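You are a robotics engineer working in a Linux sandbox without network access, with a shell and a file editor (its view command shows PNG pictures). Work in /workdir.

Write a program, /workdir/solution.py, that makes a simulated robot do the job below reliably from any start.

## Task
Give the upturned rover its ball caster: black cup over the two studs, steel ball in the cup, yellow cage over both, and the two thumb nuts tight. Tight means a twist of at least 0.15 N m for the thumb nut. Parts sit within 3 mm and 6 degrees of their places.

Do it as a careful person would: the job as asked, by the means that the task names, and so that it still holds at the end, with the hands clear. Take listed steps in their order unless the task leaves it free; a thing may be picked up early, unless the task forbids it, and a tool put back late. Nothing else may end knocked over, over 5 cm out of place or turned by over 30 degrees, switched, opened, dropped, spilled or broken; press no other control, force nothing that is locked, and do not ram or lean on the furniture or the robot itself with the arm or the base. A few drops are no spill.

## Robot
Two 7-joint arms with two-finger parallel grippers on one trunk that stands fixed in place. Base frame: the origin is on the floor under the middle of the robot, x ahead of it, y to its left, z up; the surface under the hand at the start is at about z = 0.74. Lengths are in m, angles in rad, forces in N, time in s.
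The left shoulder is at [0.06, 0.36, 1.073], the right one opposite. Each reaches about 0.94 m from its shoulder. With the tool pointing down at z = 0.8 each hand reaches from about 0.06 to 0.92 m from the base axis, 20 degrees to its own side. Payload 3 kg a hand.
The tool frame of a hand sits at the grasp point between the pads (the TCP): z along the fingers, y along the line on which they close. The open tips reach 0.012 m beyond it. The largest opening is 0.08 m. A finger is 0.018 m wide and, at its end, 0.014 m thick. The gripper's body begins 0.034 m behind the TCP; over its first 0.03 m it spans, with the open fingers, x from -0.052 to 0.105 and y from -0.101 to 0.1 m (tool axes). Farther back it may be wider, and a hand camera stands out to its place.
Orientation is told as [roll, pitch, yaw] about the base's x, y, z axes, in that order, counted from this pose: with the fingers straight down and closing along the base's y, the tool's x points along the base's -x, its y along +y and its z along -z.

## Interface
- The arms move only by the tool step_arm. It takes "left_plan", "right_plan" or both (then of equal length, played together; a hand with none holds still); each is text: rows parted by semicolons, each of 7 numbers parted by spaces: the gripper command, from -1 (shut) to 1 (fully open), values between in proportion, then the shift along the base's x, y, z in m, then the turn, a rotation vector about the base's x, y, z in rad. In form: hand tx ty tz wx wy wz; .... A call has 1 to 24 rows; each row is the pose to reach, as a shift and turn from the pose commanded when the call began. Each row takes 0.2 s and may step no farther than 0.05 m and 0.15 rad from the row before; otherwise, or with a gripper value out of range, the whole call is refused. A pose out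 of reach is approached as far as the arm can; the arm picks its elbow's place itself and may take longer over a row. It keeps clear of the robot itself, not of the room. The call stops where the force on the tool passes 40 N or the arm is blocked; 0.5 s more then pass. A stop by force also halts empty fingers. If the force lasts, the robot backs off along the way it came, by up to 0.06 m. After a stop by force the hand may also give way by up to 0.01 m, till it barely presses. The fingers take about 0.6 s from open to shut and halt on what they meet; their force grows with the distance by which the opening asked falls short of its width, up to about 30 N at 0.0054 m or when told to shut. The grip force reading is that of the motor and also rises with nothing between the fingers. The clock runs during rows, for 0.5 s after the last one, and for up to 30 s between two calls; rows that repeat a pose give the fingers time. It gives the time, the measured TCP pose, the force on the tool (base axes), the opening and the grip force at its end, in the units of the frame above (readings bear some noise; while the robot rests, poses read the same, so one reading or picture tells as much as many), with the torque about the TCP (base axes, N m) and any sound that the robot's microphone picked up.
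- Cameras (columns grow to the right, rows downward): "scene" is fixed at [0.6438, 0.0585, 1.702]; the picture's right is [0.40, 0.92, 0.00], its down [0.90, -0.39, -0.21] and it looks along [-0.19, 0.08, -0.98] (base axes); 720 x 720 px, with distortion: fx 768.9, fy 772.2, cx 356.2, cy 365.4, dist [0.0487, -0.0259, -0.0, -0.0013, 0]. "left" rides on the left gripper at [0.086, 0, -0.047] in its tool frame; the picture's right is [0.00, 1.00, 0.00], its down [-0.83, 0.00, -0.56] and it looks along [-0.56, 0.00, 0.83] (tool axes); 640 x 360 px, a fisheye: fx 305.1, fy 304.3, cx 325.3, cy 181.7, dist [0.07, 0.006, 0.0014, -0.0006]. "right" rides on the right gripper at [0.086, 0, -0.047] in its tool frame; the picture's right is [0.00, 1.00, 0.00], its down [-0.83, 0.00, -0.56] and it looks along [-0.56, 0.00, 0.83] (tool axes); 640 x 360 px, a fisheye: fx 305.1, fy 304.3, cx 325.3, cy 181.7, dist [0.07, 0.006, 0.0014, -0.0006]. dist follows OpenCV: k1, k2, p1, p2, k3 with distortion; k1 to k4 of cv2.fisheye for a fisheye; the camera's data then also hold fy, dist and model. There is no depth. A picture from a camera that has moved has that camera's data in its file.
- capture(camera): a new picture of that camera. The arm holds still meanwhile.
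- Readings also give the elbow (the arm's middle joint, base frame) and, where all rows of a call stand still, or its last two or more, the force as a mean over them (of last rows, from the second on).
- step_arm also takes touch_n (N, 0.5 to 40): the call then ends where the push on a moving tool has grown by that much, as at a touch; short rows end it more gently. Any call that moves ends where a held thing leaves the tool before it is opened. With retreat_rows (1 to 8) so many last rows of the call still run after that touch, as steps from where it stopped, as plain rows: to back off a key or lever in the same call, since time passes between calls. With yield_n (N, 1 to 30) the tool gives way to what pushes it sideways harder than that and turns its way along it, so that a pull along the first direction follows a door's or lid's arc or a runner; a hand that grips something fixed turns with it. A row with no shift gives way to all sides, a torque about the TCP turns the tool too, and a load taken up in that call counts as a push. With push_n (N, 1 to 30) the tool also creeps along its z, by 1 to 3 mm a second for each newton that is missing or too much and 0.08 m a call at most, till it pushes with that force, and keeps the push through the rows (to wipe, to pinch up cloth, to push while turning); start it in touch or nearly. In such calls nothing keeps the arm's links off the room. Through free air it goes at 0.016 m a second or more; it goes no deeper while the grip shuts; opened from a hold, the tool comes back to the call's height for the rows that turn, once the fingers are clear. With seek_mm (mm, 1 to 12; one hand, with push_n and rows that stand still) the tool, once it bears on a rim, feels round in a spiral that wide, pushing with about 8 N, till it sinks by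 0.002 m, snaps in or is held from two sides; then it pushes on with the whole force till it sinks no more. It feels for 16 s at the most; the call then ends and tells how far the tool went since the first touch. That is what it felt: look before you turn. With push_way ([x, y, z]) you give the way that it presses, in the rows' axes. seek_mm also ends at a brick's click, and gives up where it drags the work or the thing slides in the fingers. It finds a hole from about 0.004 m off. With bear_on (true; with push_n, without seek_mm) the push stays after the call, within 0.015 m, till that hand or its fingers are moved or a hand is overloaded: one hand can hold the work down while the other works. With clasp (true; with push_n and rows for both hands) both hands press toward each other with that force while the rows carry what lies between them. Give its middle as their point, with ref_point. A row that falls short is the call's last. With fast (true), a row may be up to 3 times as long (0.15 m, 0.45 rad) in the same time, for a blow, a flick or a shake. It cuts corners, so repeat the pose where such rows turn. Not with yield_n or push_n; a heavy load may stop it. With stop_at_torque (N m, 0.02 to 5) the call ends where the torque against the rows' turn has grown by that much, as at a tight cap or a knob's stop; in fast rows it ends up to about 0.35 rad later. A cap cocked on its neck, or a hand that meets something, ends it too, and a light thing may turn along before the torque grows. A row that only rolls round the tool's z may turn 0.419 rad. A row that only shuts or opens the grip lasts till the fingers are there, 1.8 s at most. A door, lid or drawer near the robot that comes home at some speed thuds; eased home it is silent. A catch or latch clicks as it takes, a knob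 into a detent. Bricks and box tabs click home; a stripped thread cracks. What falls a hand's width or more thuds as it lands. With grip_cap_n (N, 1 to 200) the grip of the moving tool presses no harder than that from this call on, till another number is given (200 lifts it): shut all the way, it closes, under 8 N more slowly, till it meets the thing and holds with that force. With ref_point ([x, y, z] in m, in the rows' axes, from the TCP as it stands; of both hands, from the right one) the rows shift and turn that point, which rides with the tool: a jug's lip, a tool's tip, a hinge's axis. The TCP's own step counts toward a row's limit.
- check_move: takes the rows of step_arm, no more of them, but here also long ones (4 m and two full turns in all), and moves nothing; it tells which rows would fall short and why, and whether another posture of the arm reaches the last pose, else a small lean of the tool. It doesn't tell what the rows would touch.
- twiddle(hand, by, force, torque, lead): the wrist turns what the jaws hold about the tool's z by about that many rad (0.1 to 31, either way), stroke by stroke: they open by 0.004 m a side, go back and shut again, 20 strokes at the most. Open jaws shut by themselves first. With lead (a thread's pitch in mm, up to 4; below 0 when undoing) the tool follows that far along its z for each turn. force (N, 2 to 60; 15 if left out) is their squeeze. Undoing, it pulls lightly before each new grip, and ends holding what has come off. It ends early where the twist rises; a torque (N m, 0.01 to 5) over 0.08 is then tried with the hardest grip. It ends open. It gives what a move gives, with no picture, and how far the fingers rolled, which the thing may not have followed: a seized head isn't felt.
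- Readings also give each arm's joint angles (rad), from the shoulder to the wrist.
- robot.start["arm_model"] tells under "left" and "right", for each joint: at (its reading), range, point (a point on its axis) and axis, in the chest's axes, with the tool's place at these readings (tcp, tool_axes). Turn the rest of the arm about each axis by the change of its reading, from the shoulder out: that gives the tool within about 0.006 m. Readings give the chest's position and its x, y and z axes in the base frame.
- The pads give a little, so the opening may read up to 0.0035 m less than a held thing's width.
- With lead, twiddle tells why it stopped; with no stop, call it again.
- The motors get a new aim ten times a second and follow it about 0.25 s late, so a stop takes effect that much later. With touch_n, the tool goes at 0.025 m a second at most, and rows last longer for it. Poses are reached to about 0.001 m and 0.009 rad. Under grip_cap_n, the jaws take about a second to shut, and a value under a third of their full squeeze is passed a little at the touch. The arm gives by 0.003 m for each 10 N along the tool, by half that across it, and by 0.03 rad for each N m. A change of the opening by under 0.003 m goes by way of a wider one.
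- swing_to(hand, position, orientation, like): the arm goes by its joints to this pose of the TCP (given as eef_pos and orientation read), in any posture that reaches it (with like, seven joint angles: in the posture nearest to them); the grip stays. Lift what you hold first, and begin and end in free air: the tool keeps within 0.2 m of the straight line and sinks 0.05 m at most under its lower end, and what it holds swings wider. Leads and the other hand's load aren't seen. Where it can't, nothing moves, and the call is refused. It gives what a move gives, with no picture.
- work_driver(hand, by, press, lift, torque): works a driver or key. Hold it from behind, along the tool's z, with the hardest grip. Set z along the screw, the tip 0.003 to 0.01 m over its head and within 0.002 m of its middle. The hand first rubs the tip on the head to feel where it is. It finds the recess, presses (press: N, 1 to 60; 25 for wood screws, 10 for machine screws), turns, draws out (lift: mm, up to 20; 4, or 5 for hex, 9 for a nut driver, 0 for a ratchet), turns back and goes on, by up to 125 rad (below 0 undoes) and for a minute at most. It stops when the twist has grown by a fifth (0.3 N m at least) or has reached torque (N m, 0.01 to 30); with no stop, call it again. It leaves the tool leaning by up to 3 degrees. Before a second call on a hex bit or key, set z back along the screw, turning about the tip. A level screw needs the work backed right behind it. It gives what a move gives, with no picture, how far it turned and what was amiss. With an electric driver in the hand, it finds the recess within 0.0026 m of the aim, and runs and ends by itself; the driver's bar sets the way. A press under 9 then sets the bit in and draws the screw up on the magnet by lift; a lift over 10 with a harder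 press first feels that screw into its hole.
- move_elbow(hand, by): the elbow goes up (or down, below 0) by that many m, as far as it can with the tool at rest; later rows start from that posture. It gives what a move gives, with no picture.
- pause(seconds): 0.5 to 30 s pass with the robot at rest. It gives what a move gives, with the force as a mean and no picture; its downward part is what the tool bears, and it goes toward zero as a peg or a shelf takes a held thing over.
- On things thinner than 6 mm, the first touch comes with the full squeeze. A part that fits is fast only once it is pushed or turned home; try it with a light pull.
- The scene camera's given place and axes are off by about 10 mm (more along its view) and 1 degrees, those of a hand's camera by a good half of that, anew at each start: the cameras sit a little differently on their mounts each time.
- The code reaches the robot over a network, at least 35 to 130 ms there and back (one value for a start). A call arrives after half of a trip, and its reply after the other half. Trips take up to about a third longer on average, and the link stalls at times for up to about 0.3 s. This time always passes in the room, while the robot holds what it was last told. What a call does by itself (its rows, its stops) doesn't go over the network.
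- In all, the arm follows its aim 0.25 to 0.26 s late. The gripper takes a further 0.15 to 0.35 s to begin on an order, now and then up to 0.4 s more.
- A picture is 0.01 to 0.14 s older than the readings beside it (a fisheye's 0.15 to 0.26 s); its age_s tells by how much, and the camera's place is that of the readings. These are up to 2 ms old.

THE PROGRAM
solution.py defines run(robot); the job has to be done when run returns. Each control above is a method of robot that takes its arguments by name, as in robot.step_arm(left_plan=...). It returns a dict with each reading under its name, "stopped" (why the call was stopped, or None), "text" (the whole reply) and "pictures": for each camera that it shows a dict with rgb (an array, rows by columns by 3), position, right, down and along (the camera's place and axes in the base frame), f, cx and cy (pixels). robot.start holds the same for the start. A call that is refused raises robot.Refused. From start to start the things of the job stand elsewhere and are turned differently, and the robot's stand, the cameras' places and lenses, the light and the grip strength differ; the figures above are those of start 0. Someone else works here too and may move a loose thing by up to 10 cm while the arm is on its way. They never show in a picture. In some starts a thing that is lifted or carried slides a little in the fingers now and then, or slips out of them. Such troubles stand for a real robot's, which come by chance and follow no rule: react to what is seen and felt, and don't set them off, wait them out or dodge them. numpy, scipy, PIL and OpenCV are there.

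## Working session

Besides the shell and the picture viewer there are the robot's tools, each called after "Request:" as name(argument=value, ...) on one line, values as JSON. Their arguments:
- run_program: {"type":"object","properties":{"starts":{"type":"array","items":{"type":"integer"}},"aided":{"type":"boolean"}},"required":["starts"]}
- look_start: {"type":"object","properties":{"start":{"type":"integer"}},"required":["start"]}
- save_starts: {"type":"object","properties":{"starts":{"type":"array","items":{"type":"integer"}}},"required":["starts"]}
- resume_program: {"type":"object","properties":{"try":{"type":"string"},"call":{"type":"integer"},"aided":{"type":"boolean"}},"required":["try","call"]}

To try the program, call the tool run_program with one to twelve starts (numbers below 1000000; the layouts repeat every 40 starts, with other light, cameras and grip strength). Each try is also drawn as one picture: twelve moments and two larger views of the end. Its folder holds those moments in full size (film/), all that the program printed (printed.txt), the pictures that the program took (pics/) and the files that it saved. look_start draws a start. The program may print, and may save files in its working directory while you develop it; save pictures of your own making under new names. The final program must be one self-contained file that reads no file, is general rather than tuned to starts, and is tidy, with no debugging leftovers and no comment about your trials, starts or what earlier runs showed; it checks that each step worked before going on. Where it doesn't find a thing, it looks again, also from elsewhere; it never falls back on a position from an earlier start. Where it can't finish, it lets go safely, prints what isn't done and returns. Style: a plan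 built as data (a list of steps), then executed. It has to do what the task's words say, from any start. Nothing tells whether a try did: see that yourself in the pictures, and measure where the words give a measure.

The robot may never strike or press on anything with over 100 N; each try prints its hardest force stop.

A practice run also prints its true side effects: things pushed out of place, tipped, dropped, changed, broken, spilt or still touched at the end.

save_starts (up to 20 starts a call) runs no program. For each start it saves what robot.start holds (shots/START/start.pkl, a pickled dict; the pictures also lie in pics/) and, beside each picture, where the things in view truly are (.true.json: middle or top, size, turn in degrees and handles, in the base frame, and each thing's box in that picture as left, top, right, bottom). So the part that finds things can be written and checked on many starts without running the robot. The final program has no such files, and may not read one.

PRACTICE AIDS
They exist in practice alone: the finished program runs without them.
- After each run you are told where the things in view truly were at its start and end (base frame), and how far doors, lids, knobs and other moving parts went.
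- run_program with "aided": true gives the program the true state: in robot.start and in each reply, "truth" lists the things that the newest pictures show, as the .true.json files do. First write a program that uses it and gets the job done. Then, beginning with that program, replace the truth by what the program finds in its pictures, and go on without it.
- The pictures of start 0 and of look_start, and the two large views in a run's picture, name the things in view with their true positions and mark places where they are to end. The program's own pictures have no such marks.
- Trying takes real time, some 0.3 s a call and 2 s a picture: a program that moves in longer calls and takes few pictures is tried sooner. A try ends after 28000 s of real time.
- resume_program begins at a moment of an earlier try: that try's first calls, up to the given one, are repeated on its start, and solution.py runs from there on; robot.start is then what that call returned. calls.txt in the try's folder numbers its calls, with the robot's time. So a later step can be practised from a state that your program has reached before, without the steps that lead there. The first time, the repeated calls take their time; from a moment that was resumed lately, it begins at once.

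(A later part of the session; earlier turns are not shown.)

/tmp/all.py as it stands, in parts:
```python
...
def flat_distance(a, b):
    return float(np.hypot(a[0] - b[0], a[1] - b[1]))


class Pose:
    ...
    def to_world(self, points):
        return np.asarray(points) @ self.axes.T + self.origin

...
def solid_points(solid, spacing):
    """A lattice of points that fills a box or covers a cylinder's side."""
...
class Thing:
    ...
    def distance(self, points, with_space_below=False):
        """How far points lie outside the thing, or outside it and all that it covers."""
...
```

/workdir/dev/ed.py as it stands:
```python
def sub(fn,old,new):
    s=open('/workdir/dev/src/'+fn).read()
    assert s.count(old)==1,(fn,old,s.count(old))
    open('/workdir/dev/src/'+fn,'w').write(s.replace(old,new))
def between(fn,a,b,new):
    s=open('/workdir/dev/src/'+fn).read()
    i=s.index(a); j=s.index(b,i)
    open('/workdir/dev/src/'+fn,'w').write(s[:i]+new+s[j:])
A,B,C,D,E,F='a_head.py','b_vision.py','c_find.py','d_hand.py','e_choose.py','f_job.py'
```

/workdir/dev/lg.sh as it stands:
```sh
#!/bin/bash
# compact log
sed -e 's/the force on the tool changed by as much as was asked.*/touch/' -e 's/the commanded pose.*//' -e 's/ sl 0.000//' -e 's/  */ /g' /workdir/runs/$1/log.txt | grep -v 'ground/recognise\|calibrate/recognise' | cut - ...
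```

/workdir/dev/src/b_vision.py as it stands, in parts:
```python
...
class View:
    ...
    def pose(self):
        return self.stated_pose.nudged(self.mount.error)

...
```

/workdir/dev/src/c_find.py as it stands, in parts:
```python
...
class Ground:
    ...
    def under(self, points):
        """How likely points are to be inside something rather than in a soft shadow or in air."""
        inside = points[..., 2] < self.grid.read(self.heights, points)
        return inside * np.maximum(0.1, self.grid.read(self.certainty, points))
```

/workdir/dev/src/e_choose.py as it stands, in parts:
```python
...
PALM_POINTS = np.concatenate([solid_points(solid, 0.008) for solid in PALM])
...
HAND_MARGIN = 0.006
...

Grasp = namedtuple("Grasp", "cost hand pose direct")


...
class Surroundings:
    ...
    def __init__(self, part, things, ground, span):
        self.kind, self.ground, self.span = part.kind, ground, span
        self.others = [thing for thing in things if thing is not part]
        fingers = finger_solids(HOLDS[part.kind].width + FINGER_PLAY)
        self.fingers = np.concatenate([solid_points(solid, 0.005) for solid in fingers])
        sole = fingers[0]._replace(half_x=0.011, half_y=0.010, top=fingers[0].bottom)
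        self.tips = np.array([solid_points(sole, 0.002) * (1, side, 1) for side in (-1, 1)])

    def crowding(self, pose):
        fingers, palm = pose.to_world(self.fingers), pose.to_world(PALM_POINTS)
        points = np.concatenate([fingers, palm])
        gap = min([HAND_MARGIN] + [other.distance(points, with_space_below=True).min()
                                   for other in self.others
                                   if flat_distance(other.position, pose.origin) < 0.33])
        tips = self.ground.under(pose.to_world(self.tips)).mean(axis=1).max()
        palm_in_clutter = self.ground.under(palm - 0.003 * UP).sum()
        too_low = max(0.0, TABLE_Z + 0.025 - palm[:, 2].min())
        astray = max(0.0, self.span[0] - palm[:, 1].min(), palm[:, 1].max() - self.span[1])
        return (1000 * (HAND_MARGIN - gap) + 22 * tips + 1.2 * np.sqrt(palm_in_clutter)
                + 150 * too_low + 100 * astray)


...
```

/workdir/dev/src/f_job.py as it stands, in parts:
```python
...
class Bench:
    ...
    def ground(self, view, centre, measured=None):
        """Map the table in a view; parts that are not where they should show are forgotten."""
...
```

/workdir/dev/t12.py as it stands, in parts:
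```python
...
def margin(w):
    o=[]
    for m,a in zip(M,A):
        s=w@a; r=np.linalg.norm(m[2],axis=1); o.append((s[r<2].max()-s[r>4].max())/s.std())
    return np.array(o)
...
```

Request:
run_program(starts=[177,189,190,191,192,193,194,195,196,197,198,199])

```text
start 177: the program ran to its end; ended at 773 s after 443 calls; force stops 0; side effects: none; picture: runs/046_start177/film.png
truly, at the start (base frame, m): upturned rover middle [0.691, -0.193, 0.787], turned -76.0 degrees; caster cup middle [0.714, 0.279, 0.757], turned -93.0 degrees; steel ball middle [0.596, 0.189, 0.758], turned 175.0 degrees; caster cage middle [0.624, 0.284, 0.763], turned -93.0 degrees; thumb nut middle [0.642, 0.062, 0.746], turned -101.0 degrees; thumb nut middle [0.716, -0.003, 0.746], turned -158.0 degrees; caster parts board middle [0.664, 0.242, 0.745], turned -93.0 degrees; forty-tooth gear middle [0.88, 0.129, 0.747], turned -126.0 degrees
truly, at the end (base frame, m): upturned rover middle [0.689, -0.191, 0.787], turned -77.0 degrees; caster cup middle [0.635, -0.203, 0.802], turned 103.0 degrees; steel ball middle [0.635, -0.203, 0.822], turned -157.0 degrees; caster cage middle [0.635, -0.204, 0.814], turned -77.0 degrees; thumb nut middle [0.646, -0.254, 0.808], turned -21.0 degrees; thumb nut middle [0.623, -0.153, 0.808], turned -166.0 degrees
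truly, parts that move: generator crank turns from 0 (shut) to 360 (open) degrees: -0 at the start, -0 to -0 on the way, -0 at the end; top drawer slides from 0 (shut) to 380 (open) mm: 0 at the start, 0 to 0 on the way, 0 at the end; main mouse second button slides from 0 (shut) to 1 (open) mm: -0 at the start, -0 to -0 on the way, -0 at the end; main mouse wheel turns from 0 (shut) to 360 (open) degrees: -0 at the start, -0 to -0 on the way, -0 at the end; main mouse main button slides from 0 (shut) to 1 (open) mm: -0 at the start, -0 to -0 on the way, -0 at the end; tower power button slides from 0 (shut) to 2 (open) mm: -0 at the start, -0 to -0 on the way, -0 at the end
  the cup is not where it was
  the cage slipped out
  the first nut holds against 0.28 N m, 0.2 mm above the cage
  the second nut holds against 0.31 N m, 0.0 mm above the cage
The caster is fitted and both nuts are tight.

start 189: the program ran to its end; ended at 599 s after 340 calls; force stops 0; side effects: none; picture: runs/046_start189/film.png
truly, at the start (base frame, m): upturned rover middle [0.669, -0.022, 0.787], turned -98.0 degrees; caster cup middle [0.69, 0.293, 0.757], turned -101.0 degrees; steel ball middle [0.523, 0.3, 0.753], turned 86.0 degrees; caster cage middle [0.626, 0.3, 0.763], turned -93.0 degrees; thumb nut middle [0.538, 0.086, 0.746], turned 112.0 degrees; thumb nut middle [0.533, 0.033, 0.746], turned -44.0 degrees; caster parts board middle [0.665, 0.258, 0.745], turned -93.0 degrees; memory stick middle [0.784, 0.434, 0.744], turned -70.0 degrees; programming lead plug middle [0.782, 0.669, 0.968], turned -90.0 degrees; disc tray middle [0.858, 0.632, 1.036], slid to 0.0 (shut 0.0, open 0.14); fifteen-hole beam middle [0.828, 0.334, 0.749], turned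 -88.0 degrees; tower power button middle [0.791, 0.63, 0.854], slid to -0.0 (shut 0.0, open 0.002); eleven-hole beam middle [0.856, 0.34, 0.749], turned -91.0 degrees; main mouse middle [0.666, 0.624, 0.761], turned -48.0 degrees; beams tray middle [0.87, 0.34, 0.76], turned -90.0 degrees; main mouse second button middle [0.696, 0.631, 0.767], slid to -0.0 (shut 0.0, open 0.001)
truly, at the end (base frame, m): upturned rover middle [0.667, -0.021, 0.787], turned -99.0 degrees; caster cup middle [0.612, -0.013, 0.802], turned -99.0 degrees; steel ball middle [0.612, -0.013, 0.822], turned 78.0 degrees; caster cage middle [0.612, -0.013, 0.814], turned -99.0 degrees; thumb nut middle [0.62, 0.039, 0.808], turned 38.0 degrees; thumb nut middle [0.604, -0.064, 0.808], turned -82.0 degrees
truly, parts that move: disc tray slides from 0 (shut) to 140 (open) mm: 0 at the start, 0 to 0 on the way, 0 at the end; tower power button slides from 0 (shut) to 2 (open) mm: -0 at the start, -0 to -0 on the way, -0 at the end; main mouse second button slides from 0 (shut) to 1 (open) mm: -0 at the start, -0 to -0 on the way, -0 at the end; main mouse wheel turns from 0 (shut) to 360 (open) degrees: -0 at the start, -0 to -0 on the way, -0 at the end; main mouse main button slides from 0 (shut) to 1 (open) mm: -0 at the start, -0 to -0 on the way, -0 at the end
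  the first nut holds against 0.24 N m, 0.1 mm above the cage
  the second nut holds against 0.27 N m, -0.0 mm above the cage
The caster is fitted and both nuts are tight.

start 190: the program ran to its end; ended at 767 s after 442 calls; force stops 0; side effects: none; picture: runs/046_start190/film.png
truly, at the start (base frame, m): upturned rover middle [0.631, -0.11, 0.787], turned 98.0 degrees; caster cup middle [0.689, 0.23, 0.757], turned 105.0 degrees; steel ball middle [0.706, 0.034, 0.753], turned 34.0 degrees; caster cage middle [0.598, 0.25, 0.763], turned -90.0 degrees; thumb nut middle [0.765, 0.158, 0.746], turned 52.0 degrees; thumb nut middle [0.522, 0.186, 0.746], turned 147.0 degrees; caster parts board middle [0.64, 0.21, 0.745], turned -90.0 degrees; eject button middle [0.791, 0.521, 1.014], slid to -0.0 (shut 0.0, open 0.002); fifteen-hole beam middle [0.828, 0.284, 0.749], turned -88.0 degrees; memory stick middle [0.784, 0.384, 0.744], turned -70.0 degrees; eleven-hole beam middle [0.856, 0.29, 0.749], turned -91.0 degrees; beams tray middle [0.87, 0.29, 0.76], turned -90.0 degrees; forty-tooth gear middle [0.83, 0.129, 0.747], turned -126.0 degrees; thirteen-hole beam middle [0.884, 0.299, 0.749], turned -91.0 degrees; twenty-four-tooth gear middle [0.83, 0.07, 0.747], turned -50.0 degrees; nine-hole beam middle [0.81, -0.31, 0.745], turned -28.0 degrees
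truly, at the end (base frame, m): upturned rover middle [0.631, -0.113, 0.787], turned 97.0 degrees; caster cup middle [0.687, -0.106, 0.802], turned 97.0 degrees; steel ball middle [0.687, -0.106, 0.822], turned -49.0 degrees; caster cage middle [0.687, -0.106, 0.814], turned -83.0 degrees; thumb nut middle [0.693, -0.158, 0.808], turned 77.0 degrees; thumb nut middle [0.638, 0.018, 0.752], turned 54.0 degrees
truly, parts that move: eject button slides from 0 (shut) to 2 (open) mm: -0 at the start, -0 to -0 on the way, -0 at the end; main mouse second button slides from 0 (shut) to 1 (open) mm: -0 at the start, -0 to -0 on the way, -0 at the end; main mouse wheel turns from 0 (shut) to 360 (open) degrees: -0 at the start, -0 to -0 on the way, -0 at the end; main mouse main button slides from 0 (shut) to 1 (open) mm: -0 at the start, -0 to -0 on the way, -0 at the end; tower power button slides from 0 (shut) to 2 (open) mm: -0 at the start, -0 to -0 on the way, -0 at the end
  the nut is not where it was
  the first nut holds against 0.26 N m, 0.1 mm above the cage
  the nut slipped out
  the hand touched something beside the nut on its rim
  the hand touched something beside the nut on its rim
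  the hand touched something beside the nut on its rim
  the hand touched something beside the nut on its rim
  the hand touched something beside the nut on its rim
  the hand touched something beside the nut on its rim
  the hand touched something beside the nut on its rim
  the hand touched something beside the nut on its rim
  the hand touched something beside the nut on its rim
Not done: put the second nut on its stud; tighten the second nut

start 191: the program ran to its end; ended at 741 s after 417 calls; force stops 0; side effects: none; picture: runs/046_start191/film.png
truly, at the start (base frame, m): upturned rover middle [0.761, -0.17, 0.787], turned 3.0 degrees; caster cup middle [0.787, 0.212, 0.757], turned 115.0 degrees; steel ball middle [0.738, 0.01, 0.753], turned -13.0 degrees; caster cage middle [0.706, 0.216, 0.763], turned -90.0 degrees; thumb nut middle [0.681, -0.024, 0.746], turned -92.0 degrees; thumb nut middle [0.602, 0.013, 0.746], turned -40.0 degrees; caster parts board middle [0.748, 0.176, 0.745], turned -90.0 degrees
truly, at the end (base frame, m): upturned rover middle [0.76, -0.173, 0.787], turned 2.0 degrees; caster cup middle [0.762, -0.229, 0.802], turned -178.0 degrees; steel ball middle [0.762, -0.229, 0.822], turned 138.0 degrees; caster cage middle [0.762, -0.229, 0.814], turned 2.0 degrees; thumb nut middle [0.709, -0.23, 0.808], turned -57.0 degrees; thumb nut middle [0.813, -0.227, 0.808], turned -171.0 degrees
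truly, parts that move: main mouse second button slides from 0 (shut) to 1 (open) mm: -0 at the start, -0 to -0 on the way, -0 at the end; main mouse wheel turns from 0 (shut) to 360 (open) degrees: -0 at the start, -0 to -0 on the way, -0 at the end; main mouse main button slides from 0 (shut) to 1 (open) mm: -0 at the start, -0 to -0 on the way, -0 at the end; tower power button slides from 0 (shut) to 2 (open) mm: -0 at the start, -0 to -0 on the way, -0 at the end
  the first nut holds against 0.39 N m, 0.1 mm above the cage
  the second nut holds against 0.33 N m, -0.0 mm above the cage
The caster is fitted and both nuts are tight.

start 192: the program ran to its end; ended at 701 s after 397 calls; force stops 0; side effects: none; picture: runs/046_start192/film.png
truly, at the start (base frame, m): upturned rover middle [0.755, -0.169, 0.787], turned -157.0 degrees; caster cup middle [0.774, 0.189, 0.757], turned 85.0 degrees; steel ball middle [0.856, 0.123, 0.753], turned -82.0 degrees; caster cage middle [0.698, 0.2, 0.763], turned -90.0 degrees; thumb nut middle [0.646, -0.005, 0.746], turned 129.0 degrees; thumb nut middle [0.624, 0.186, 0.746], turned 151.0 degrees; caster parts board middle [0.74, 0.16, 0.745], turned -90.0 degrees
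truly, at the end (base frame, m): upturned rover middle [0.756, -0.169, 0.787], turned -158.0 degrees; caster cup middle [0.735, -0.117, 0.802], turned 22.0 degrees; steel ball middle [0.735, -0.117, 0.822], turned -120.0 degrees; caster cage middle [0.735, -0.117, 0.814], turned -158.0 degrees; thumb nut middle [0.783, -0.097, 0.808], turned 74.0 degrees; thumb nut middle [0.687, -0.137, 0.808], turned 146.0 degrees
truly, parts that move: main mouse second button slides from 0 (shut) to 1 (open) mm: -0 at the start, -0 to -0 on the way, -0 at the end; main mouse wheel turns from 0 (shut) to 360 (open) degrees: -0 at the start, -0 to -0 on the way, -0 at the end; main mouse main button slides from 0 (shut) to 1 (open) mm: -0 at the start, -0 to -0 on the way, -0 at the end; tower power button slides from 0 (shut) to 2 (open) mm: -0 at the start, -0 to -0 on the way, -0 at the end
  the first nut holds against 0.25 N m, 0.1 mm above the cage
  the second nut holds against 0.28 N m, -0.1 mm above the cage
The caster is fitted and both nuts are tight.

start 193: the program ran to its end; ended at 700 s after 404 calls; force stops 0; side effects: none; picture: runs/046_start193/film.png
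truly, at the start (base frame, m): upturned rover middle [0.684, -0.134, 0.787], turned 163.0 degrees; caster cup middle [0.708, 0.25, 0.757], turned -95.0 degrees; steel ball middle [0.646, 0.023, 0.753], turned -81.0 degrees; caster cage middle [0.632, 0.255, 0.763], turned -90.0 degrees; thumb nut middle [0.801, 0.146, 0.746], turned 0.0 degrees; thumb nut middle [0.814, 0.258, 0.746], turned -16.0 degrees; caster parts board middle [0.674, 0.215, 0.745], turned -90.0 degrees
truly, at the end (base frame, m): upturned rover middle [0.684, -0.133, 0.787], turned 163.0 degrees; caster cup middle [0.7, -0.079, 0.802], turned 164.0 degrees; steel ball middle [0.7, -0.079, 0.822], turned -156.0 degrees; caster cage middle [0.7, -0.079, 0.814], turned 164.0 degrees; thumb nut middle [0.75, -0.094, 0.808], turned 111.0 degrees; thumb nut middle [0.651, -0.064, 0.808], turned -82.0 degrees
truly, parts that move: eject button slides from 0 (shut) to 2 (open) mm: -0 at the start, -0 to -0 on the way, -0 at the end; main mouse second button slides from 0 (shut) to 1 (open) mm: -0 at the start, -0 to -0 on the way, -0 at the end; main mouse wheel turns from 0 (shut) to 360 (open) degrees: -0 at the start, -0 to -0 on the way, -0 at the end; main mouse main button slides from 0 (shut) to 1 (open) mm: -0 at the start, -0 to -0 on the way, -0 at the end; tower power button slides from 0 (shut) to 2 (open) mm: -0 at the start, -0 to -0 on the way, -0 at the end
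  the first nut holds against 0.20 N m, -0.1 mm above the cage
  the second nut holds against 0.19 N m, -0.1 mm above the cage
The caster is fitted and both nuts are tight.

start 194: the program ran to its end; ended at 567 s after 324 calls; force stops 0; side effects: none; picture: runs/046_start194/film.png
truly, at the start (base frame, m): upturned rover middle [0.611, -0.124, 0.787], turned 72.0 degrees; caster cup middle [0.602, 0.271, 0.757], turned -166.0 degrees; steel ball middle [0.554, 0.177, 0.758], turned -7.0 degrees; caster cage middle [0.475, 0.285, 0.758], turned 89.0 degrees; thumb nut middle [0.714, 0.197, 0.746], turned -88.0 degrees; thumb nut middle [0.635, 0.041, 0.746], turned -168.0 degrees; eject button middle [0.741, 0.521, 1.014], slid to -0.0 (shut 0.0, open 0.002); nine-hole beam middle [0.76, -0.31, 0.745], turned -28.0 degrees; caster parts board middle [0.59, 0.21, 0.745], turned -90.0 degrees; model wheel middle [0.794, -0.15, 0.755], turned -58.0 degrees; thirty-six-tooth gear middle [0.79, -0.39, 0.743], turned -90.0 degrees; fifteen-hole beam middle [0.778, 0.284, 0.749], turned -88.0 degrees; memory stick middle [0.734, 0.384, 0.744], turned -70.0 degrees; model wheel middle [0.846, -0.21, 0.755], turned -62.0 degrees; wheels tray middle [0.82, -0.15, 0.76], turned -90.0 degrees; eleven-hole beam middle [0.806, 0.29, 0.749], turned -91.0 degrees
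truly, at the end (base frame, m): upturned rover middle [0.611, -0.124, 0.787], turned 72.0 degrees; caster cup middle [0.665, -0.142, 0.802], turned 72.0 degrees; steel ball middle [0.665, -0.142, 0.822], turned -146.0 degrees; caster cage middle [0.665, -0.142, 0.814], turned 72.0 degrees; thumb nut middle [0.68, -0.093, 0.808], turned 142.0 degrees; thumb nut middle [0.648, -0.191, 0.808], turned 15.0 degrees; main mouse middle [0.616, 0.574, 0.761], turned -48.0 degrees; hard mouse pad middle [0.587, 0.593, 0.741], turned -87.0 degrees; main mouse main button middle [0.627, 0.603, 0.767], slid to -0.0 (shut 0.0, open 0.001); main mouse wheel middle [0.637, 0.593, 0.767], turned to -0.0 degrees (shut 0.0, open 360.0); main mouse second button middle [0.646, 0.581, 0.767], slid to -0.0 (shut 0.0, open 0.001); caster parts board middle [0.59, 0.21, 0.745], turned -90.0 degrees
truly, parts that move: eject button slides from 0 (shut) to 2 (open) mm: -0 at the start, -0 to -0 on the way, -0 at the end; main mouse main button slides from 0 (shut) to 1 (open) mm: -0 at the start, -0 to -0 on the way, -0 at the end; main mouse wheel turns from 0 (shut) to 360 (open) degrees: -0 at the start, -0 to -0 on the way, -0 at the end; main mouse second button slides from 0 (shut) to 1 (open) mm: -0 at the start, -0 to -0 on the way, -0 at the end; tower power button slides from 0 (shut) to 2 (open) mm: -0 at the start, -0 to -0 on the way, -0 at the end
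  the first nut holds against 0.33 N m, -0.0 mm above the cage
  the second nut holds against 0.32 N m, -0.1 mm above the cage
The caster is fitted and both nuts are tight.

start 195: the program ran to its end; ended at 584 s after 337 calls; force stops 0; side effects: none; picture: runs/046_start195/film.png
truly, at the start (base frame, m): upturned rover middle [0.649, -0.072, 0.787], turned 148.0 degrees; caster cup middle [0.654, 0.242, 0.757], turned 89.0 degrees; steel ball middle [0.77, 0.329, 0.753], turned 69.0 degrees; caster cage middle [0.598, 0.3, 0.763], turned -90.0 degrees; thumb nut middle [0.753, 0.159, 0.746], turned -45.0 degrees; thumb nut middle [0.516, 0.165, 0.746], turned -104.0 degrees; programming lead plug middle [0.782, 0.669, 0.968], turned -90.0 degrees; caster parts board middle [0.64, 0.26, 0.745], turned -90.0 degrees; disc tray middle [0.858, 0.632, 1.036], slid to 0.0 (shut 0.0, open 0.14); tower power button middle [0.791, 0.63, 0.854], slid to -0.0 (shut 0.0, open 0.002); memory stick middle [0.784, 0.434, 0.744], turned -70.0 degrees; main mouse middle [0.666, 0.624, 0.761], turned -48.0 degrees; main mouse second button middle [0.696, 0.631, 0.767], slid to -0.0 (shut 0.0, open 0.001); main mouse wheel middle [0.687, 0.643, 0.767], turned to -0.0 degrees (shut 0.0, open 360.0); fifteen-hole beam middle [0.828, 0.334, 0.749], turned -88.0 degrees; main mouse main button middle [0.677, 0.653, 0.767], slid to -0.0 (shut 0.0, open 0.001)
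truly, at the end (base frame, m): upturned rover middle [0.649, -0.07, 0.787], turned 147.0 degrees; caster cup middle [0.679, -0.024, 0.802], turned -33.0 degrees; steel ball middle [0.679, -0.024, 0.822], turned -10.0 degrees; caster cage middle [0.679, -0.024, 0.814], turned -33.0 degrees; thumb nut middle [0.723, -0.052, 0.808], turned -95.0 degrees; thumb nut middle [0.635, 0.005, 0.808], turned -161.0 degrees
truly, parts that move: disc tray slides from 0 (shut) to 140 (open) mm: 0 at the start, 0 to 0 on the way, 0 at the end; tower power button slides from 0 (shut) to 2 (open) mm: -0 at the start, -0 to -0 on the way, -0 at the end; main mouse second button slides from 0 (shut) to 1 (open) mm: -0 at the start, -0 to -0 on the way, -0 at the end; main mouse wheel turns from 0 (shut) to 360 (open) degrees: -0 at the start, -0 to -0 on the way, -0 at the end; main mouse main button slides from 0 (shut) to 1 (open) mm: -0 at the start, -0 to -0 on the way, -0 at the end
  the first nut holds against 0.26 N m, 0.0 mm above the cage
  the second nut holds against 0.30 N m, 0.1 mm above the cage
The caster is fitted and both nuts are tight.

start 196: the program ran to its end; ended at 605 s after 340 calls; force stops 0; side effects: none; picture: runs/046_start196/film.png
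truly, at the start (base frame, m): upturned rover middle [0.656, -0.082, 0.787], turned -2.0 degrees; caster cup middle [0.688, 0.3, 0.757], turned -90.0 degrees; steel ball middle [0.658, 0.07, 0.753], turned -87.0 degrees; caster cage middle [0.609, 0.279, 0.763], turned 92.0 degrees; thumb nut middle [0.756, 0.185, 0.746], turned -113.0 degrees; thumb nut middle [0.531, 0.334, 0.746], turned -80.0 degrees; caster parts board middle [0.64, 0.26, 0.745], turned -90.0 degrees; nine-hole beam middle [0.81, -0.26, 0.745], turned -28.0 degrees; model wheel middle [0.844, -0.1, 0.755], turned -58.0 degrees
truly, at the end (base frame, m): upturned rover middle [0.652, -0.085, 0.787], turned -6.0 degrees; caster cup middle [0.647, -0.141, 0.802], turned -6.0 degrees; steel ball middle [0.647, -0.141, 0.822], turned -23.0 degrees; caster cage middle [0.647, -0.141, 0.814], turned 174.0 degrees; thumb nut middle [0.594, -0.135, 0.808], turned -139.0 degrees; thumb nut middle [0.698, -0.146, 0.808], turned 169.0 degrees
truly, parts that move: main mouse second button slides from 0 (shut) to 1 (open) mm: -0 at the start, -0 to -0 on the way, -0 at the end; main mouse wheel turns from 0 (shut) to 360 (open) degrees: -0 at the start, -0 to -0 on the way, -0 at the end; main mouse main button slides from 0 (shut) to 1 (open) mm: -0 at the start, -0 to -0 on the way, -0 at the end
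  the first nut holds against 0.27 N m, -0.2 mm above the cage
  the second nut holds against 0.33 N m, 0.2 mm above the cage
The caster is fitted and both nuts are tight.

start 197: the program ran to its end; ended at 657 s after 377 calls; force stops 0; side effects: none; picture: runs/046_start197/film.png
truly, at the start (base frame, m): upturned rover middle [0.647, -0.088, 0.787], turned -87.0 degrees; caster cup middle [0.793, -0.104, 0.752], turned -104.0 degrees; steel ball middle [0.696, 0.117, 0.758], turned -84.0 degrees; caster cage middle [0.648, 0.25, 0.763], turned -90.0 degrees; thumb nut middle [0.752, 0.259, 0.751], turned 135.0 degrees; thumb nut middle [0.571, 0.184, 0.746], turned 49.0 degrees; caster parts board middle [0.69, 0.21, 0.745], turned -90.0 degrees; programming lead plug middle [0.832, 0.619, 0.968], turned -90.0 degrees; model wheel middle [0.894, -0.15, 0.755], turned -58.0 degrees; disc tray middle [0.908, 0.582, 1.036], slid to 0.0 (shut 0.0, open 0.14); nine-hole beam middle [0.86, -0.31, 0.745], turned -28.0 degrees; wheels tray middle [0.92, -0.15, 0.76], turned -90.0 degrees; memory stick middle [0.834, 0.384, 0.744], turned -70.0 degrees; main mouse middle [0.716, 0.574, 0.761], turned -48.0 degrees
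truly, at the end (base frame, m): upturned rover middle [0.644, -0.082, 0.787], turned -90.0 degrees; caster cup middle [0.588, -0.083, 0.802], turned 90.0 degrees; steel ball middle [0.588, -0.083, 0.822], turned -40.0 degrees; caster cage middle [0.588, -0.083, 0.814], turned -90.0 degrees; thumb nut middle [0.588, -0.134, 0.808], turned 31.0 degrees; thumb nut middle [0.589, -0.03, 0.808], turned -72.0 degrees
truly, parts that move: disc tray slides from 0 (shut) to 140 (open) mm: 0 at the start, 0 to 0 on the way, 0 at the end; main mouse second button slides from 0 (shut) to 1 (open) mm: -0 at the start, -0 to -0 on the way, -0 at the end; main mouse wheel turns from 0 (shut) to 360 (open) degrees: -0 at the start, -0 to -0 on the way, -0 at the end; main mouse main button slides from 0 (shut) to 1 (open) mm: -0 at the start, -0 to -0 on the way, -0 at the end; tower power button slides from 0 (shut) to 2 (open) mm: -0 at the start, -0 to -0 on the way, -0 at the end
  the cage slipped out
  the first nut holds against 0.37 N m, 0.0 mm above the cage
  the second nut holds against 0.42 N m, 0.1 mm above the cage
The caster is fitted and both nuts are tight.

start 198: the program ran to its end; ended at 755 s after 443 calls; force stops 0; side effects: none; picture: runs/046_start198/film.png
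truly, at the start (base frame, m): upturned rover middle [0.703, -0.03, 0.787], turned -3.0 degrees; caster cup middle [0.767, 0.351, 0.757], turned -88.0 degrees; steel ball middle [0.585, 0.157, 0.753], turned -65.0 degrees; caster cage middle [0.677, 0.348, 0.763], turned -88.0 degrees; thumb nut middle [0.786, 0.104, 0.746], turned -103.0 degrees; thumb nut middle [0.638, 0.128, 0.746], turned -67.0 degrees; caster parts board middle [0.721, 0.309, 0.745], turned -88.0 degrees
truly, at the end (base frame, m): upturned rover middle [0.698, -0.034, 0.787], turned -5.0 degrees; caster cup middle [0.693, -0.09, 0.802], turned -5.0 degrees; steel ball middle [0.693, -0.09, 0.822], turned -54.0 degrees; caster cage middle [0.693, -0.09, 0.814], turned -4.0 degrees; thumb nut middle [0.745, -0.094, 0.808], turned 119.0 degrees; thumb nut middle [0.641, -0.085, 0.808], turned -24.0 degrees
truly, parts that move: eject button slides from 0 (shut) to 2 (open) mm: -0 at the start, -0 to -0 on the way, -0 at the end; main mouse second button slides from 0 (shut) to 1 (open) mm: -0 at the start, -0 to -0 on the way, -0 at the end; main mouse wheel turns from 0 (shut) to 360 (open) degrees: -0 at the start, -0 to -0 on the way, -0 at the end; main mouse main button slides from 0 (shut) to 1 (open) mm: -0 at the start, -0 to -0 on the way, -0 at the end; top drawer slides from 0 (shut) to 380 (open) mm: 0 at the start, 0 to 0 on the way, 0 at the end; generator crank turns from 0 (shut) to 360 (open) degrees: -0 at the start, -0 to -0 on the way, -0 at the end
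  the first nut holds against 0.25 N m, 0.0 mm above the cage
  the nut slipped out
  the nut slipped out
  the second nut holds against 0.25 N m, 0.0 mm above the cage
The caster is fitted and both nuts are tight.

start 199: the program ran to its end; ended at 846 s after 470 calls; force stops 0; side effects: none; picture: runs/046_start199/film.png
truly, at the start (base frame, m): upturned rover middle [0.768, -0.104, 0.787], turned 86.0 degrees; caster cup middle [0.771, 0.328, 0.757], turned -94.0 degrees; steel ball middle [0.859, 0.302, 0.753], turned 42.0 degrees; caster cage middle [0.681, 0.334, 0.763], turned -94.0 degrees; thumb nut middle [0.753, 0.107, 0.746], turned 6.0 degrees; thumb nut middle [0.718, 0.048, 0.746], turned 45.0 degrees; caster parts board middle [0.721, 0.291, 0.745], turned -94.0 degrees; memory stick middle [0.884, 0.434, 0.744], turned -70.0 degrees; fifteen-hole beam middle [0.928, 0.334, 0.749], turned -88.0 degrees; nine-hole beam middle [0.91, -0.26, 0.745], turned -28.0 degrees; main mouse middle [0.766, 0.624, 0.761], turned -48.0 degrees
truly, at the end (base frame, m): upturned rover middle [0.755, -0.112, 0.787], turned 83.0 degrees; caster cup middle [0.811, -0.117, 0.802], turned -96.0 degrees; steel ball middle [0.811, -0.117, 0.822], turned 65.0 degrees; caster cage middle [0.811, -0.117, 0.814], turned -96.0 degrees; thumb nut middle [0.805, -0.17, 0.808], turned 9.0 degrees; thumb nut middle [0.817, -0.066, 0.808], turned -117.0 degrees
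truly, parts that move: generator crank turns from 0 (shut) to 360 (open) degrees: -0 at the start, -0 to -0 on the way, -0 at the end; main mouse second button slides from 0 (shut) to 1 (open) mm: -0 at the start, -0 to -0 on the way, -0 at the end; main mouse wheel turns from 0 (shut) to 360 (open) degrees: -0 at the start, -0 to -0 on the way, -0 at the end; main mouse main button slides from 0 (shut) to 1 (open) mm: -0 at the start, -0 to -0 on the way, -0 at the end; tower power button slides from 0 (shut) to 2 (open) mm: -0 at the start, -0 to -0 on the way, -0 at the end
  the first nut holds against 0.31 N m, 0.0 mm above the cage
  the second nut holds against 0.25 N m, 0.0 mm above the cage
The caster is fitted and both nuts are tight.
```

```bash
cd /workdir && dev/lg.sh 046_start190 190 | sed -n '/put the second/,$p' | head -40; ls runs/046_start190/pics | tail -12
```

```text
put the second nut on its stud
 fit recognise/recognise nut ['488l'] sup 0.91 at [0.5217 0.1866 0.7419] yaw -0.000 moved [ 0. 0.1 -0.6]
 grasp #277 nut left cost 0.5 crowd 0.5 yaw -0.00 lean -0.00 direct True
 fit fit_to_grasp/<genexpr> nut ['488l', '496l'] sup 0.75 at [0.5219 0.1865 0.7397] yaw -0.000 moved [ 0.2 -0.1 -2.1]
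 #288 t=508.0 ['heard: thud', 'stopped in row 11 (left hand): the held thing left the tool; 
 the nut slipped out
 fit trim_rover/rover_in rover ['513l'] sup 0.84 at [ 0.6865 -0.1048 0.79 ] yaw 1.687 moved [ 1.3 -0.9 -0. ]
 fit recognise/recognise rover ['529r'] sup 0.85 at [ 0.6848 -0.1075 0.79 ] yaw 1.689 moved [-2. 1.8 0. ]
 fit recognise/recognise nut ['539l'] sup 0.32 at [0.6374 0.0189 0.7431] yaw 0.000 moved [-1.5 1. 0.6]
 fit tilted/fit_on_rim nut ['539l'] sup 0.58 at [0.6423 0.015 0.7542] yaw -0.658 sl 1.571 moved [ 3.3 -2.8 11.7]
 fit fetch/rover_in rover ['539l'] sup 0.79 at [ 0.6858 -0.1052 0.79 ] yaw 1.686 moved [1. 2.3 0. ]
 #310 t=550.5 ["stopped in row 3 (left hand): touch
 the hand touched something beside the nut on its rim
 fit trim_rover/rover_in rover ['557l'] sup 0.78 at [ 0.6864 -0.105 0.79 ] yaw 1.688 moved [ 1.6 2.5 -0. ]
 fit recognise/recognise nut ['566l'] sup 0.50 at [0.6359 0.0202 0.7431] yaw -0.658 moved [-3.4 2.4 0.6]
 fit tilted/fit_on_rim nut ['566l'] sup 0.68 at [0.6424 0.0147 0.7534] yaw -0.701 sl 1.571 moved [ 3.1 -3.2 10.9]
 fit fetch/rover_in rover ['566l'] sup 0.74 at [ 0.6856 -0.1052 0.79 ] yaw 1.687 moved [-0.8 -0.2 -0. ]
 #326 t=576.6 ["stopped in row 3 (left hand): touch
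 the hand touched something beside the nut on its rim
 fit trim_rover/rover_in rover ['583l'] sup 0.86 at [ 0.6862 -0.1052 0.79 ] yaw 1.688 moved [-0.3 -0.2 -0. ]
 fit recognise/recognise nut ['592l'] sup 0.41 at [0.6356 0.02 0.7434] yaw -0.701 moved [-3.7 2.4 0.9]
 fit tilted/fit_on_rim nut ['592l'] sup 0.76 at [0.6427 0.0144 0.7532] yaw -0.716 sl 1.571 moved [ 3.3 -3.3 10.7]
 fit fetch/rover_in rover ['592l'] sup 0.74 at [ 0.6855 -0.1057 0.79 ] yaw 1.687 moved [-0.6 -0.5 -0. ]
 #342 t=602.7 ["stopped in row 3 (left hand): touch
 the hand touched something beside the nut on its rim
 fit trim_rover/rover_in rover ['609l'] sup 0.76 at [ 0.6866 -0.105 0.79 ] yaw 1.688 moved [ 0.5 0.2 -0. ]
 fit recognise/recognise nut ['618l'] sup 0.41 at [0.6364 0.0194 0.7433] yaw -0.716 moved [-3. 1.9 0.8]
 fit tilted/fit_on_rim nut ['618l'] sup 0.75 at [0.6425 0.0143 0.7534] yaw -0.687 sl 1.571 moved [ 3.1 -3.2 10.9]
 fit fetch/rover_in rover ['618l'] sup 0.76 at [ 0.6855 -0.1057 0.79 ] yaw 1.687 moved [-1.1 -0.7 -0. ]
 #358 t=629.1 ["stopped in row 3 (left hand): touch
 the hand touched something beside the nut on its rim
 fit trim_rover/rover_in rover ['635l'] sup 0.85 at [ 0.6863 -0.105 0.79 ] yaw 1.688 moved [-0.3 0. -0. ]
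 fit recognise/recognise nut ['645l'] sup 0.43 at [0.6355 0.0204 0.7435] yaw -0.687 moved [-3.6 2.8 1. ]
 fit tilted/fit_on_rim nut ['645l'] sup 0.74 at [0.6425 0.0147 0.7535] yaw -0.662 sl 1.571 moved [ 3.4 -2.8 11. ]
 fit fetch/rover_in rover ['645l'] sup 0.76 at [ 0.6854 -0.1055 0.79 ] yaw 1.687 moved [-0.9 -0.6 -0. ]
 #374 t=655.1 ["stopped in row 3 (left hand): touch
 the hand touched something beside the nut on its rim
 fit trim_rover/rover_in rover ['661l'] sup 0.85 at [ 0.6866 -0.1048 0.79 ] yaw 1.688 moved [ 0.3 0.2 -0. ]
 fit recognise/recognise nut ['671l'] sup 0.47 at [0.6355 0.0201 0.7434] yaw -0.662 moved [-3.8 2.5 0.9]
 fit tilted/fit_on_rim nut ['671l'] sup 0.71 at [0.6422 0.0142 0.7533] yaw -0.701 sl 1.571 moved [ 2.9 -3.4 10.8]
444_left.json
444_left.png
452_left.json
452_left.png
461_left.json
461_left.png
468_left.json
468_left.png
478_left.json
478_left.png
485_left.json
485_left.png
```

View /workdir/runs/046_start190/film.png

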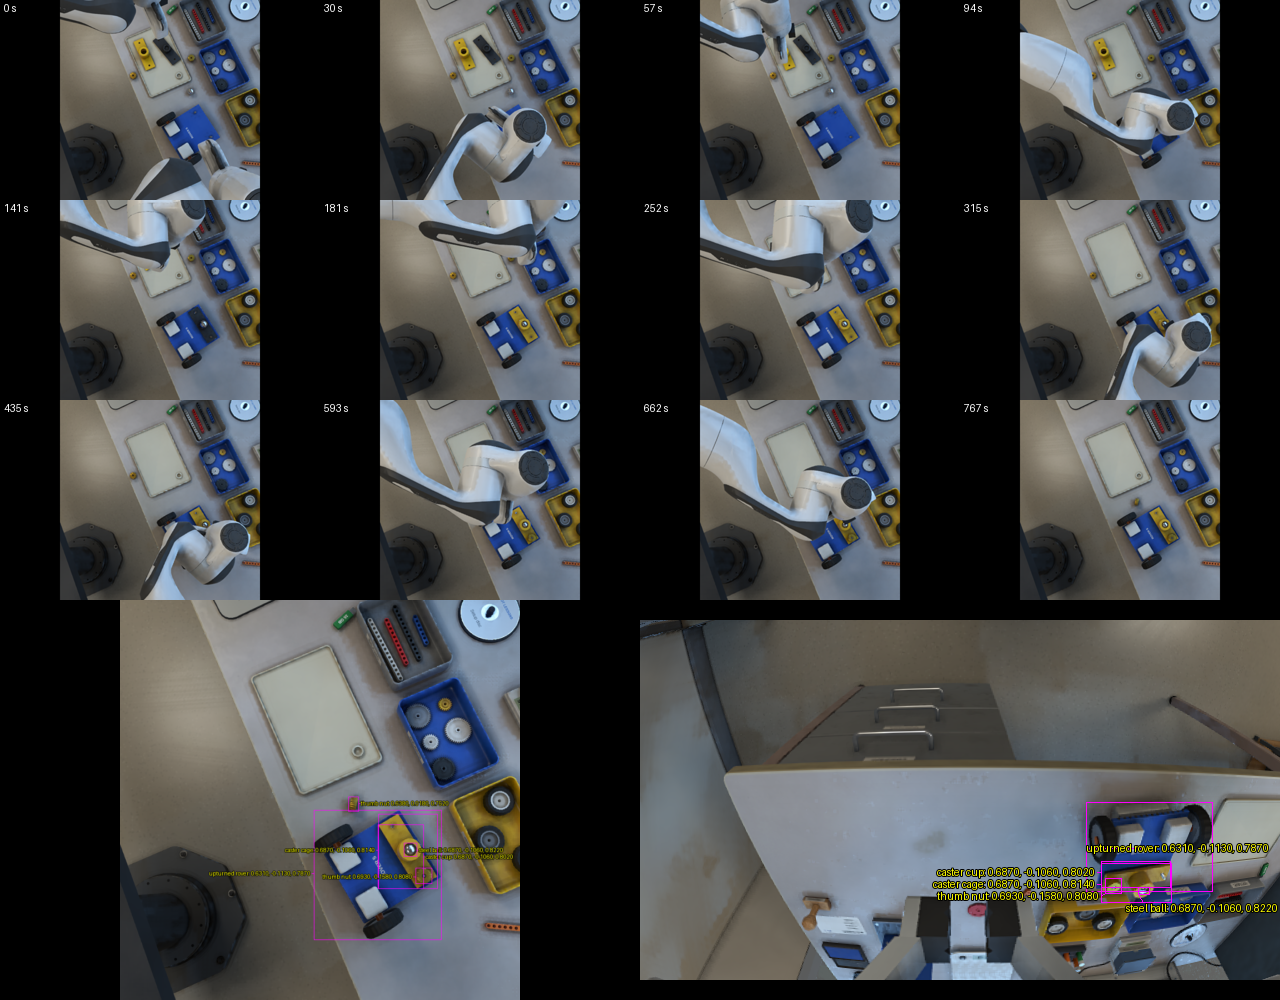

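```bash
cd /workdir && dev/cl.sh 046_start190 306 312 230; sed -n 1,400p dev/cl.sh | head -20
```

```text
#308 t=544.4 {} left rows=14 p=[0.6367, 0.0197, 0.8793] o=[-0.004, 0.0, -2.234] F=[0.2, 0.1, -0.3] T=[-0.02, 0.01, -0.01] w=0.0361 []
#309 t=549.1 {'touch_n': 4.0} left rows=20 p=[0.6372, 0.0195, 0.7831] o=[-0.004, 0.0, -2.234] F=[-0.1, 0.8, 0.7] T=[-0.01, 0.0, 0.0] w=0.0361 []
#310 t=550.5 {'touch_n': 4.0} left rows=3 p=[0.6379, 0.02, 0.7747] o=[-0.002, -0.007, -2.232] F=[1.0, 1.3, 1.8] T=[-0.14, 0.06, -0.05] w=0.0361 ["stopped in row 3 (left hand): touch
#312 t=553.0 {} left rows=4 p=[0.6369, 0.0198, 0.8799] o=[-0.002, -0.003, -2.234] F=[0.3, 0.5, -0.3] T=[0.0, 0.03, -0.03] w=0.0361 []
#!/bin/bash
# calls a..b of a run
sed -n $2,$3p /workdir/runs/$1/calls_log.txt | sed -e 's/the force on the tool changed by as much as was asked.*/touch/' -e 's/the commanded pose.*//' -e "s/'stops so far: [^']*',* *//" -e 's/step_arm //' -e 's/J=[^]]*] E=[^]]*] //' | grep -v "pause\|capture" | cut -c1-${4:-260}
```

```bash
cd /workdir/dev && python - <<'E'
from ed import *
sub(E,'''Grasp = namedtuple("Grasp", "cost hand pose direct")
''','''# With a push, the hand does not shut round the part but shifts by that much.
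Grasp = namedtuple("Grasp", "cost hand pose direct push", defaults=[None])
''')
sub(E,'''        self.fingers = np.concatenate([solid_points(solid, 0.005) for solid in fingers])
''','''        self.points = np.concatenate([PALM_POINTS, *(solid_points(one, 0.005) for one in fingers)])
''')
between(E,'    def crowding(self, pose):','        tips = self.ground.under(','''    def gap(self, pose, things):
        """How far the hand keeps from these things, up to its margin."""
        points = pose.to_world(self.points)
        return min([HAND_MARGIN] + [thing.distance(points, with_space_below=True).min()
                                    for thing in things
                                    if flat_distance(thing.position, pose.origin) < 0.33])

    def crowding(self, pose):
        palm, gap = pose.to_world(PALM_POINTS), self.gap(pose, self.others)
''')
E
grep -n "def between" -A8 ed.py; sed -n 24,60p src/e_choose.py
```

```text
5:def between(fn,a,b,new):
6-    s=open('/workdir/dev/src/'+fn).read()
7-    i=s.index(a); j=s.index(b,i)
8-    open('/workdir/dev/src/'+fn,'w').write(s[:i]+new+s[j:])
9-A,B,C,D,E,F='a_head.py','b_vision.py','c_find.py','d_hand.py','e_choose.py','f_job.py'
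    return (pose @ Pose(0.006 * UP)).shifted(rise * UP)


class Surroundings:
    """What a hand has to keep clear of while it holds a part on the table."""

    def __init__(self, part, things, ground, span):
        self.kind, self.ground, self.span = part.kind, ground, span
        self.others = [thing for thing in things if thing is not part]
        fingers = finger_solids(HOLDS[part.kind].width + FINGER_PLAY)
        self.points = np.concatenate([PALM_POINTS, *(solid_points(one, 0.005) for one in fingers)])
        sole = fingers[0]._replace(half_x=0.011, half_y=0.010, top=fingers[0].bottom)
        self.tips = np.array([solid_points(sole, 0.002) * (1, side, 1) for side in (-1, 1)])

    def gap(self, pose, things):
        """How far the hand keeps from these things, up to its margin."""
        points = pose.to_world(self.points)
        return min([HAND_MARGIN] + [thing.distance(points, with_space_below=True).min()
                                    for thing in things
                                    if flat_distance(thing.position, pose.origin) < 0.33])

    def crowding(self, pose):
        palm, gap = pose.to_world(PALM_POINTS), self.gap(pose, self.others)
        tips = self.ground.under(pose.to_world(self.tips)).mean(axis=1).max()
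        palm_in_clutter = self.ground.under(palm - 0.003 * UP).sum()
        too_low = max(0.0, TABLE_Z + 0.025 - palm[:, 2].min())
        astray = max(0.0, self.span[0] - palm[:, 1].min(), palm[:, 1].max() - self.span[1])
        return (1000 * (HAND_MARGIN - gap) + 22 * tips + 1.2 * np.sqrt(palm_in_clutter)
                + 150 * too_low + 100 * astray)


def awkwardness(hand, pose):
    spare = hand.spare_reach(pose.origin, pose.axes[:, 2])
    return 80 * max(0.0, 0.025 - spare) + 0.15 * abs(wrap(pose.yaw - hand.outward(pose.origin)))


def best_grasp(part, hands, placers, surroundings, failed=(), relay_cost=RELAY_COST, leans=LEANS):
```

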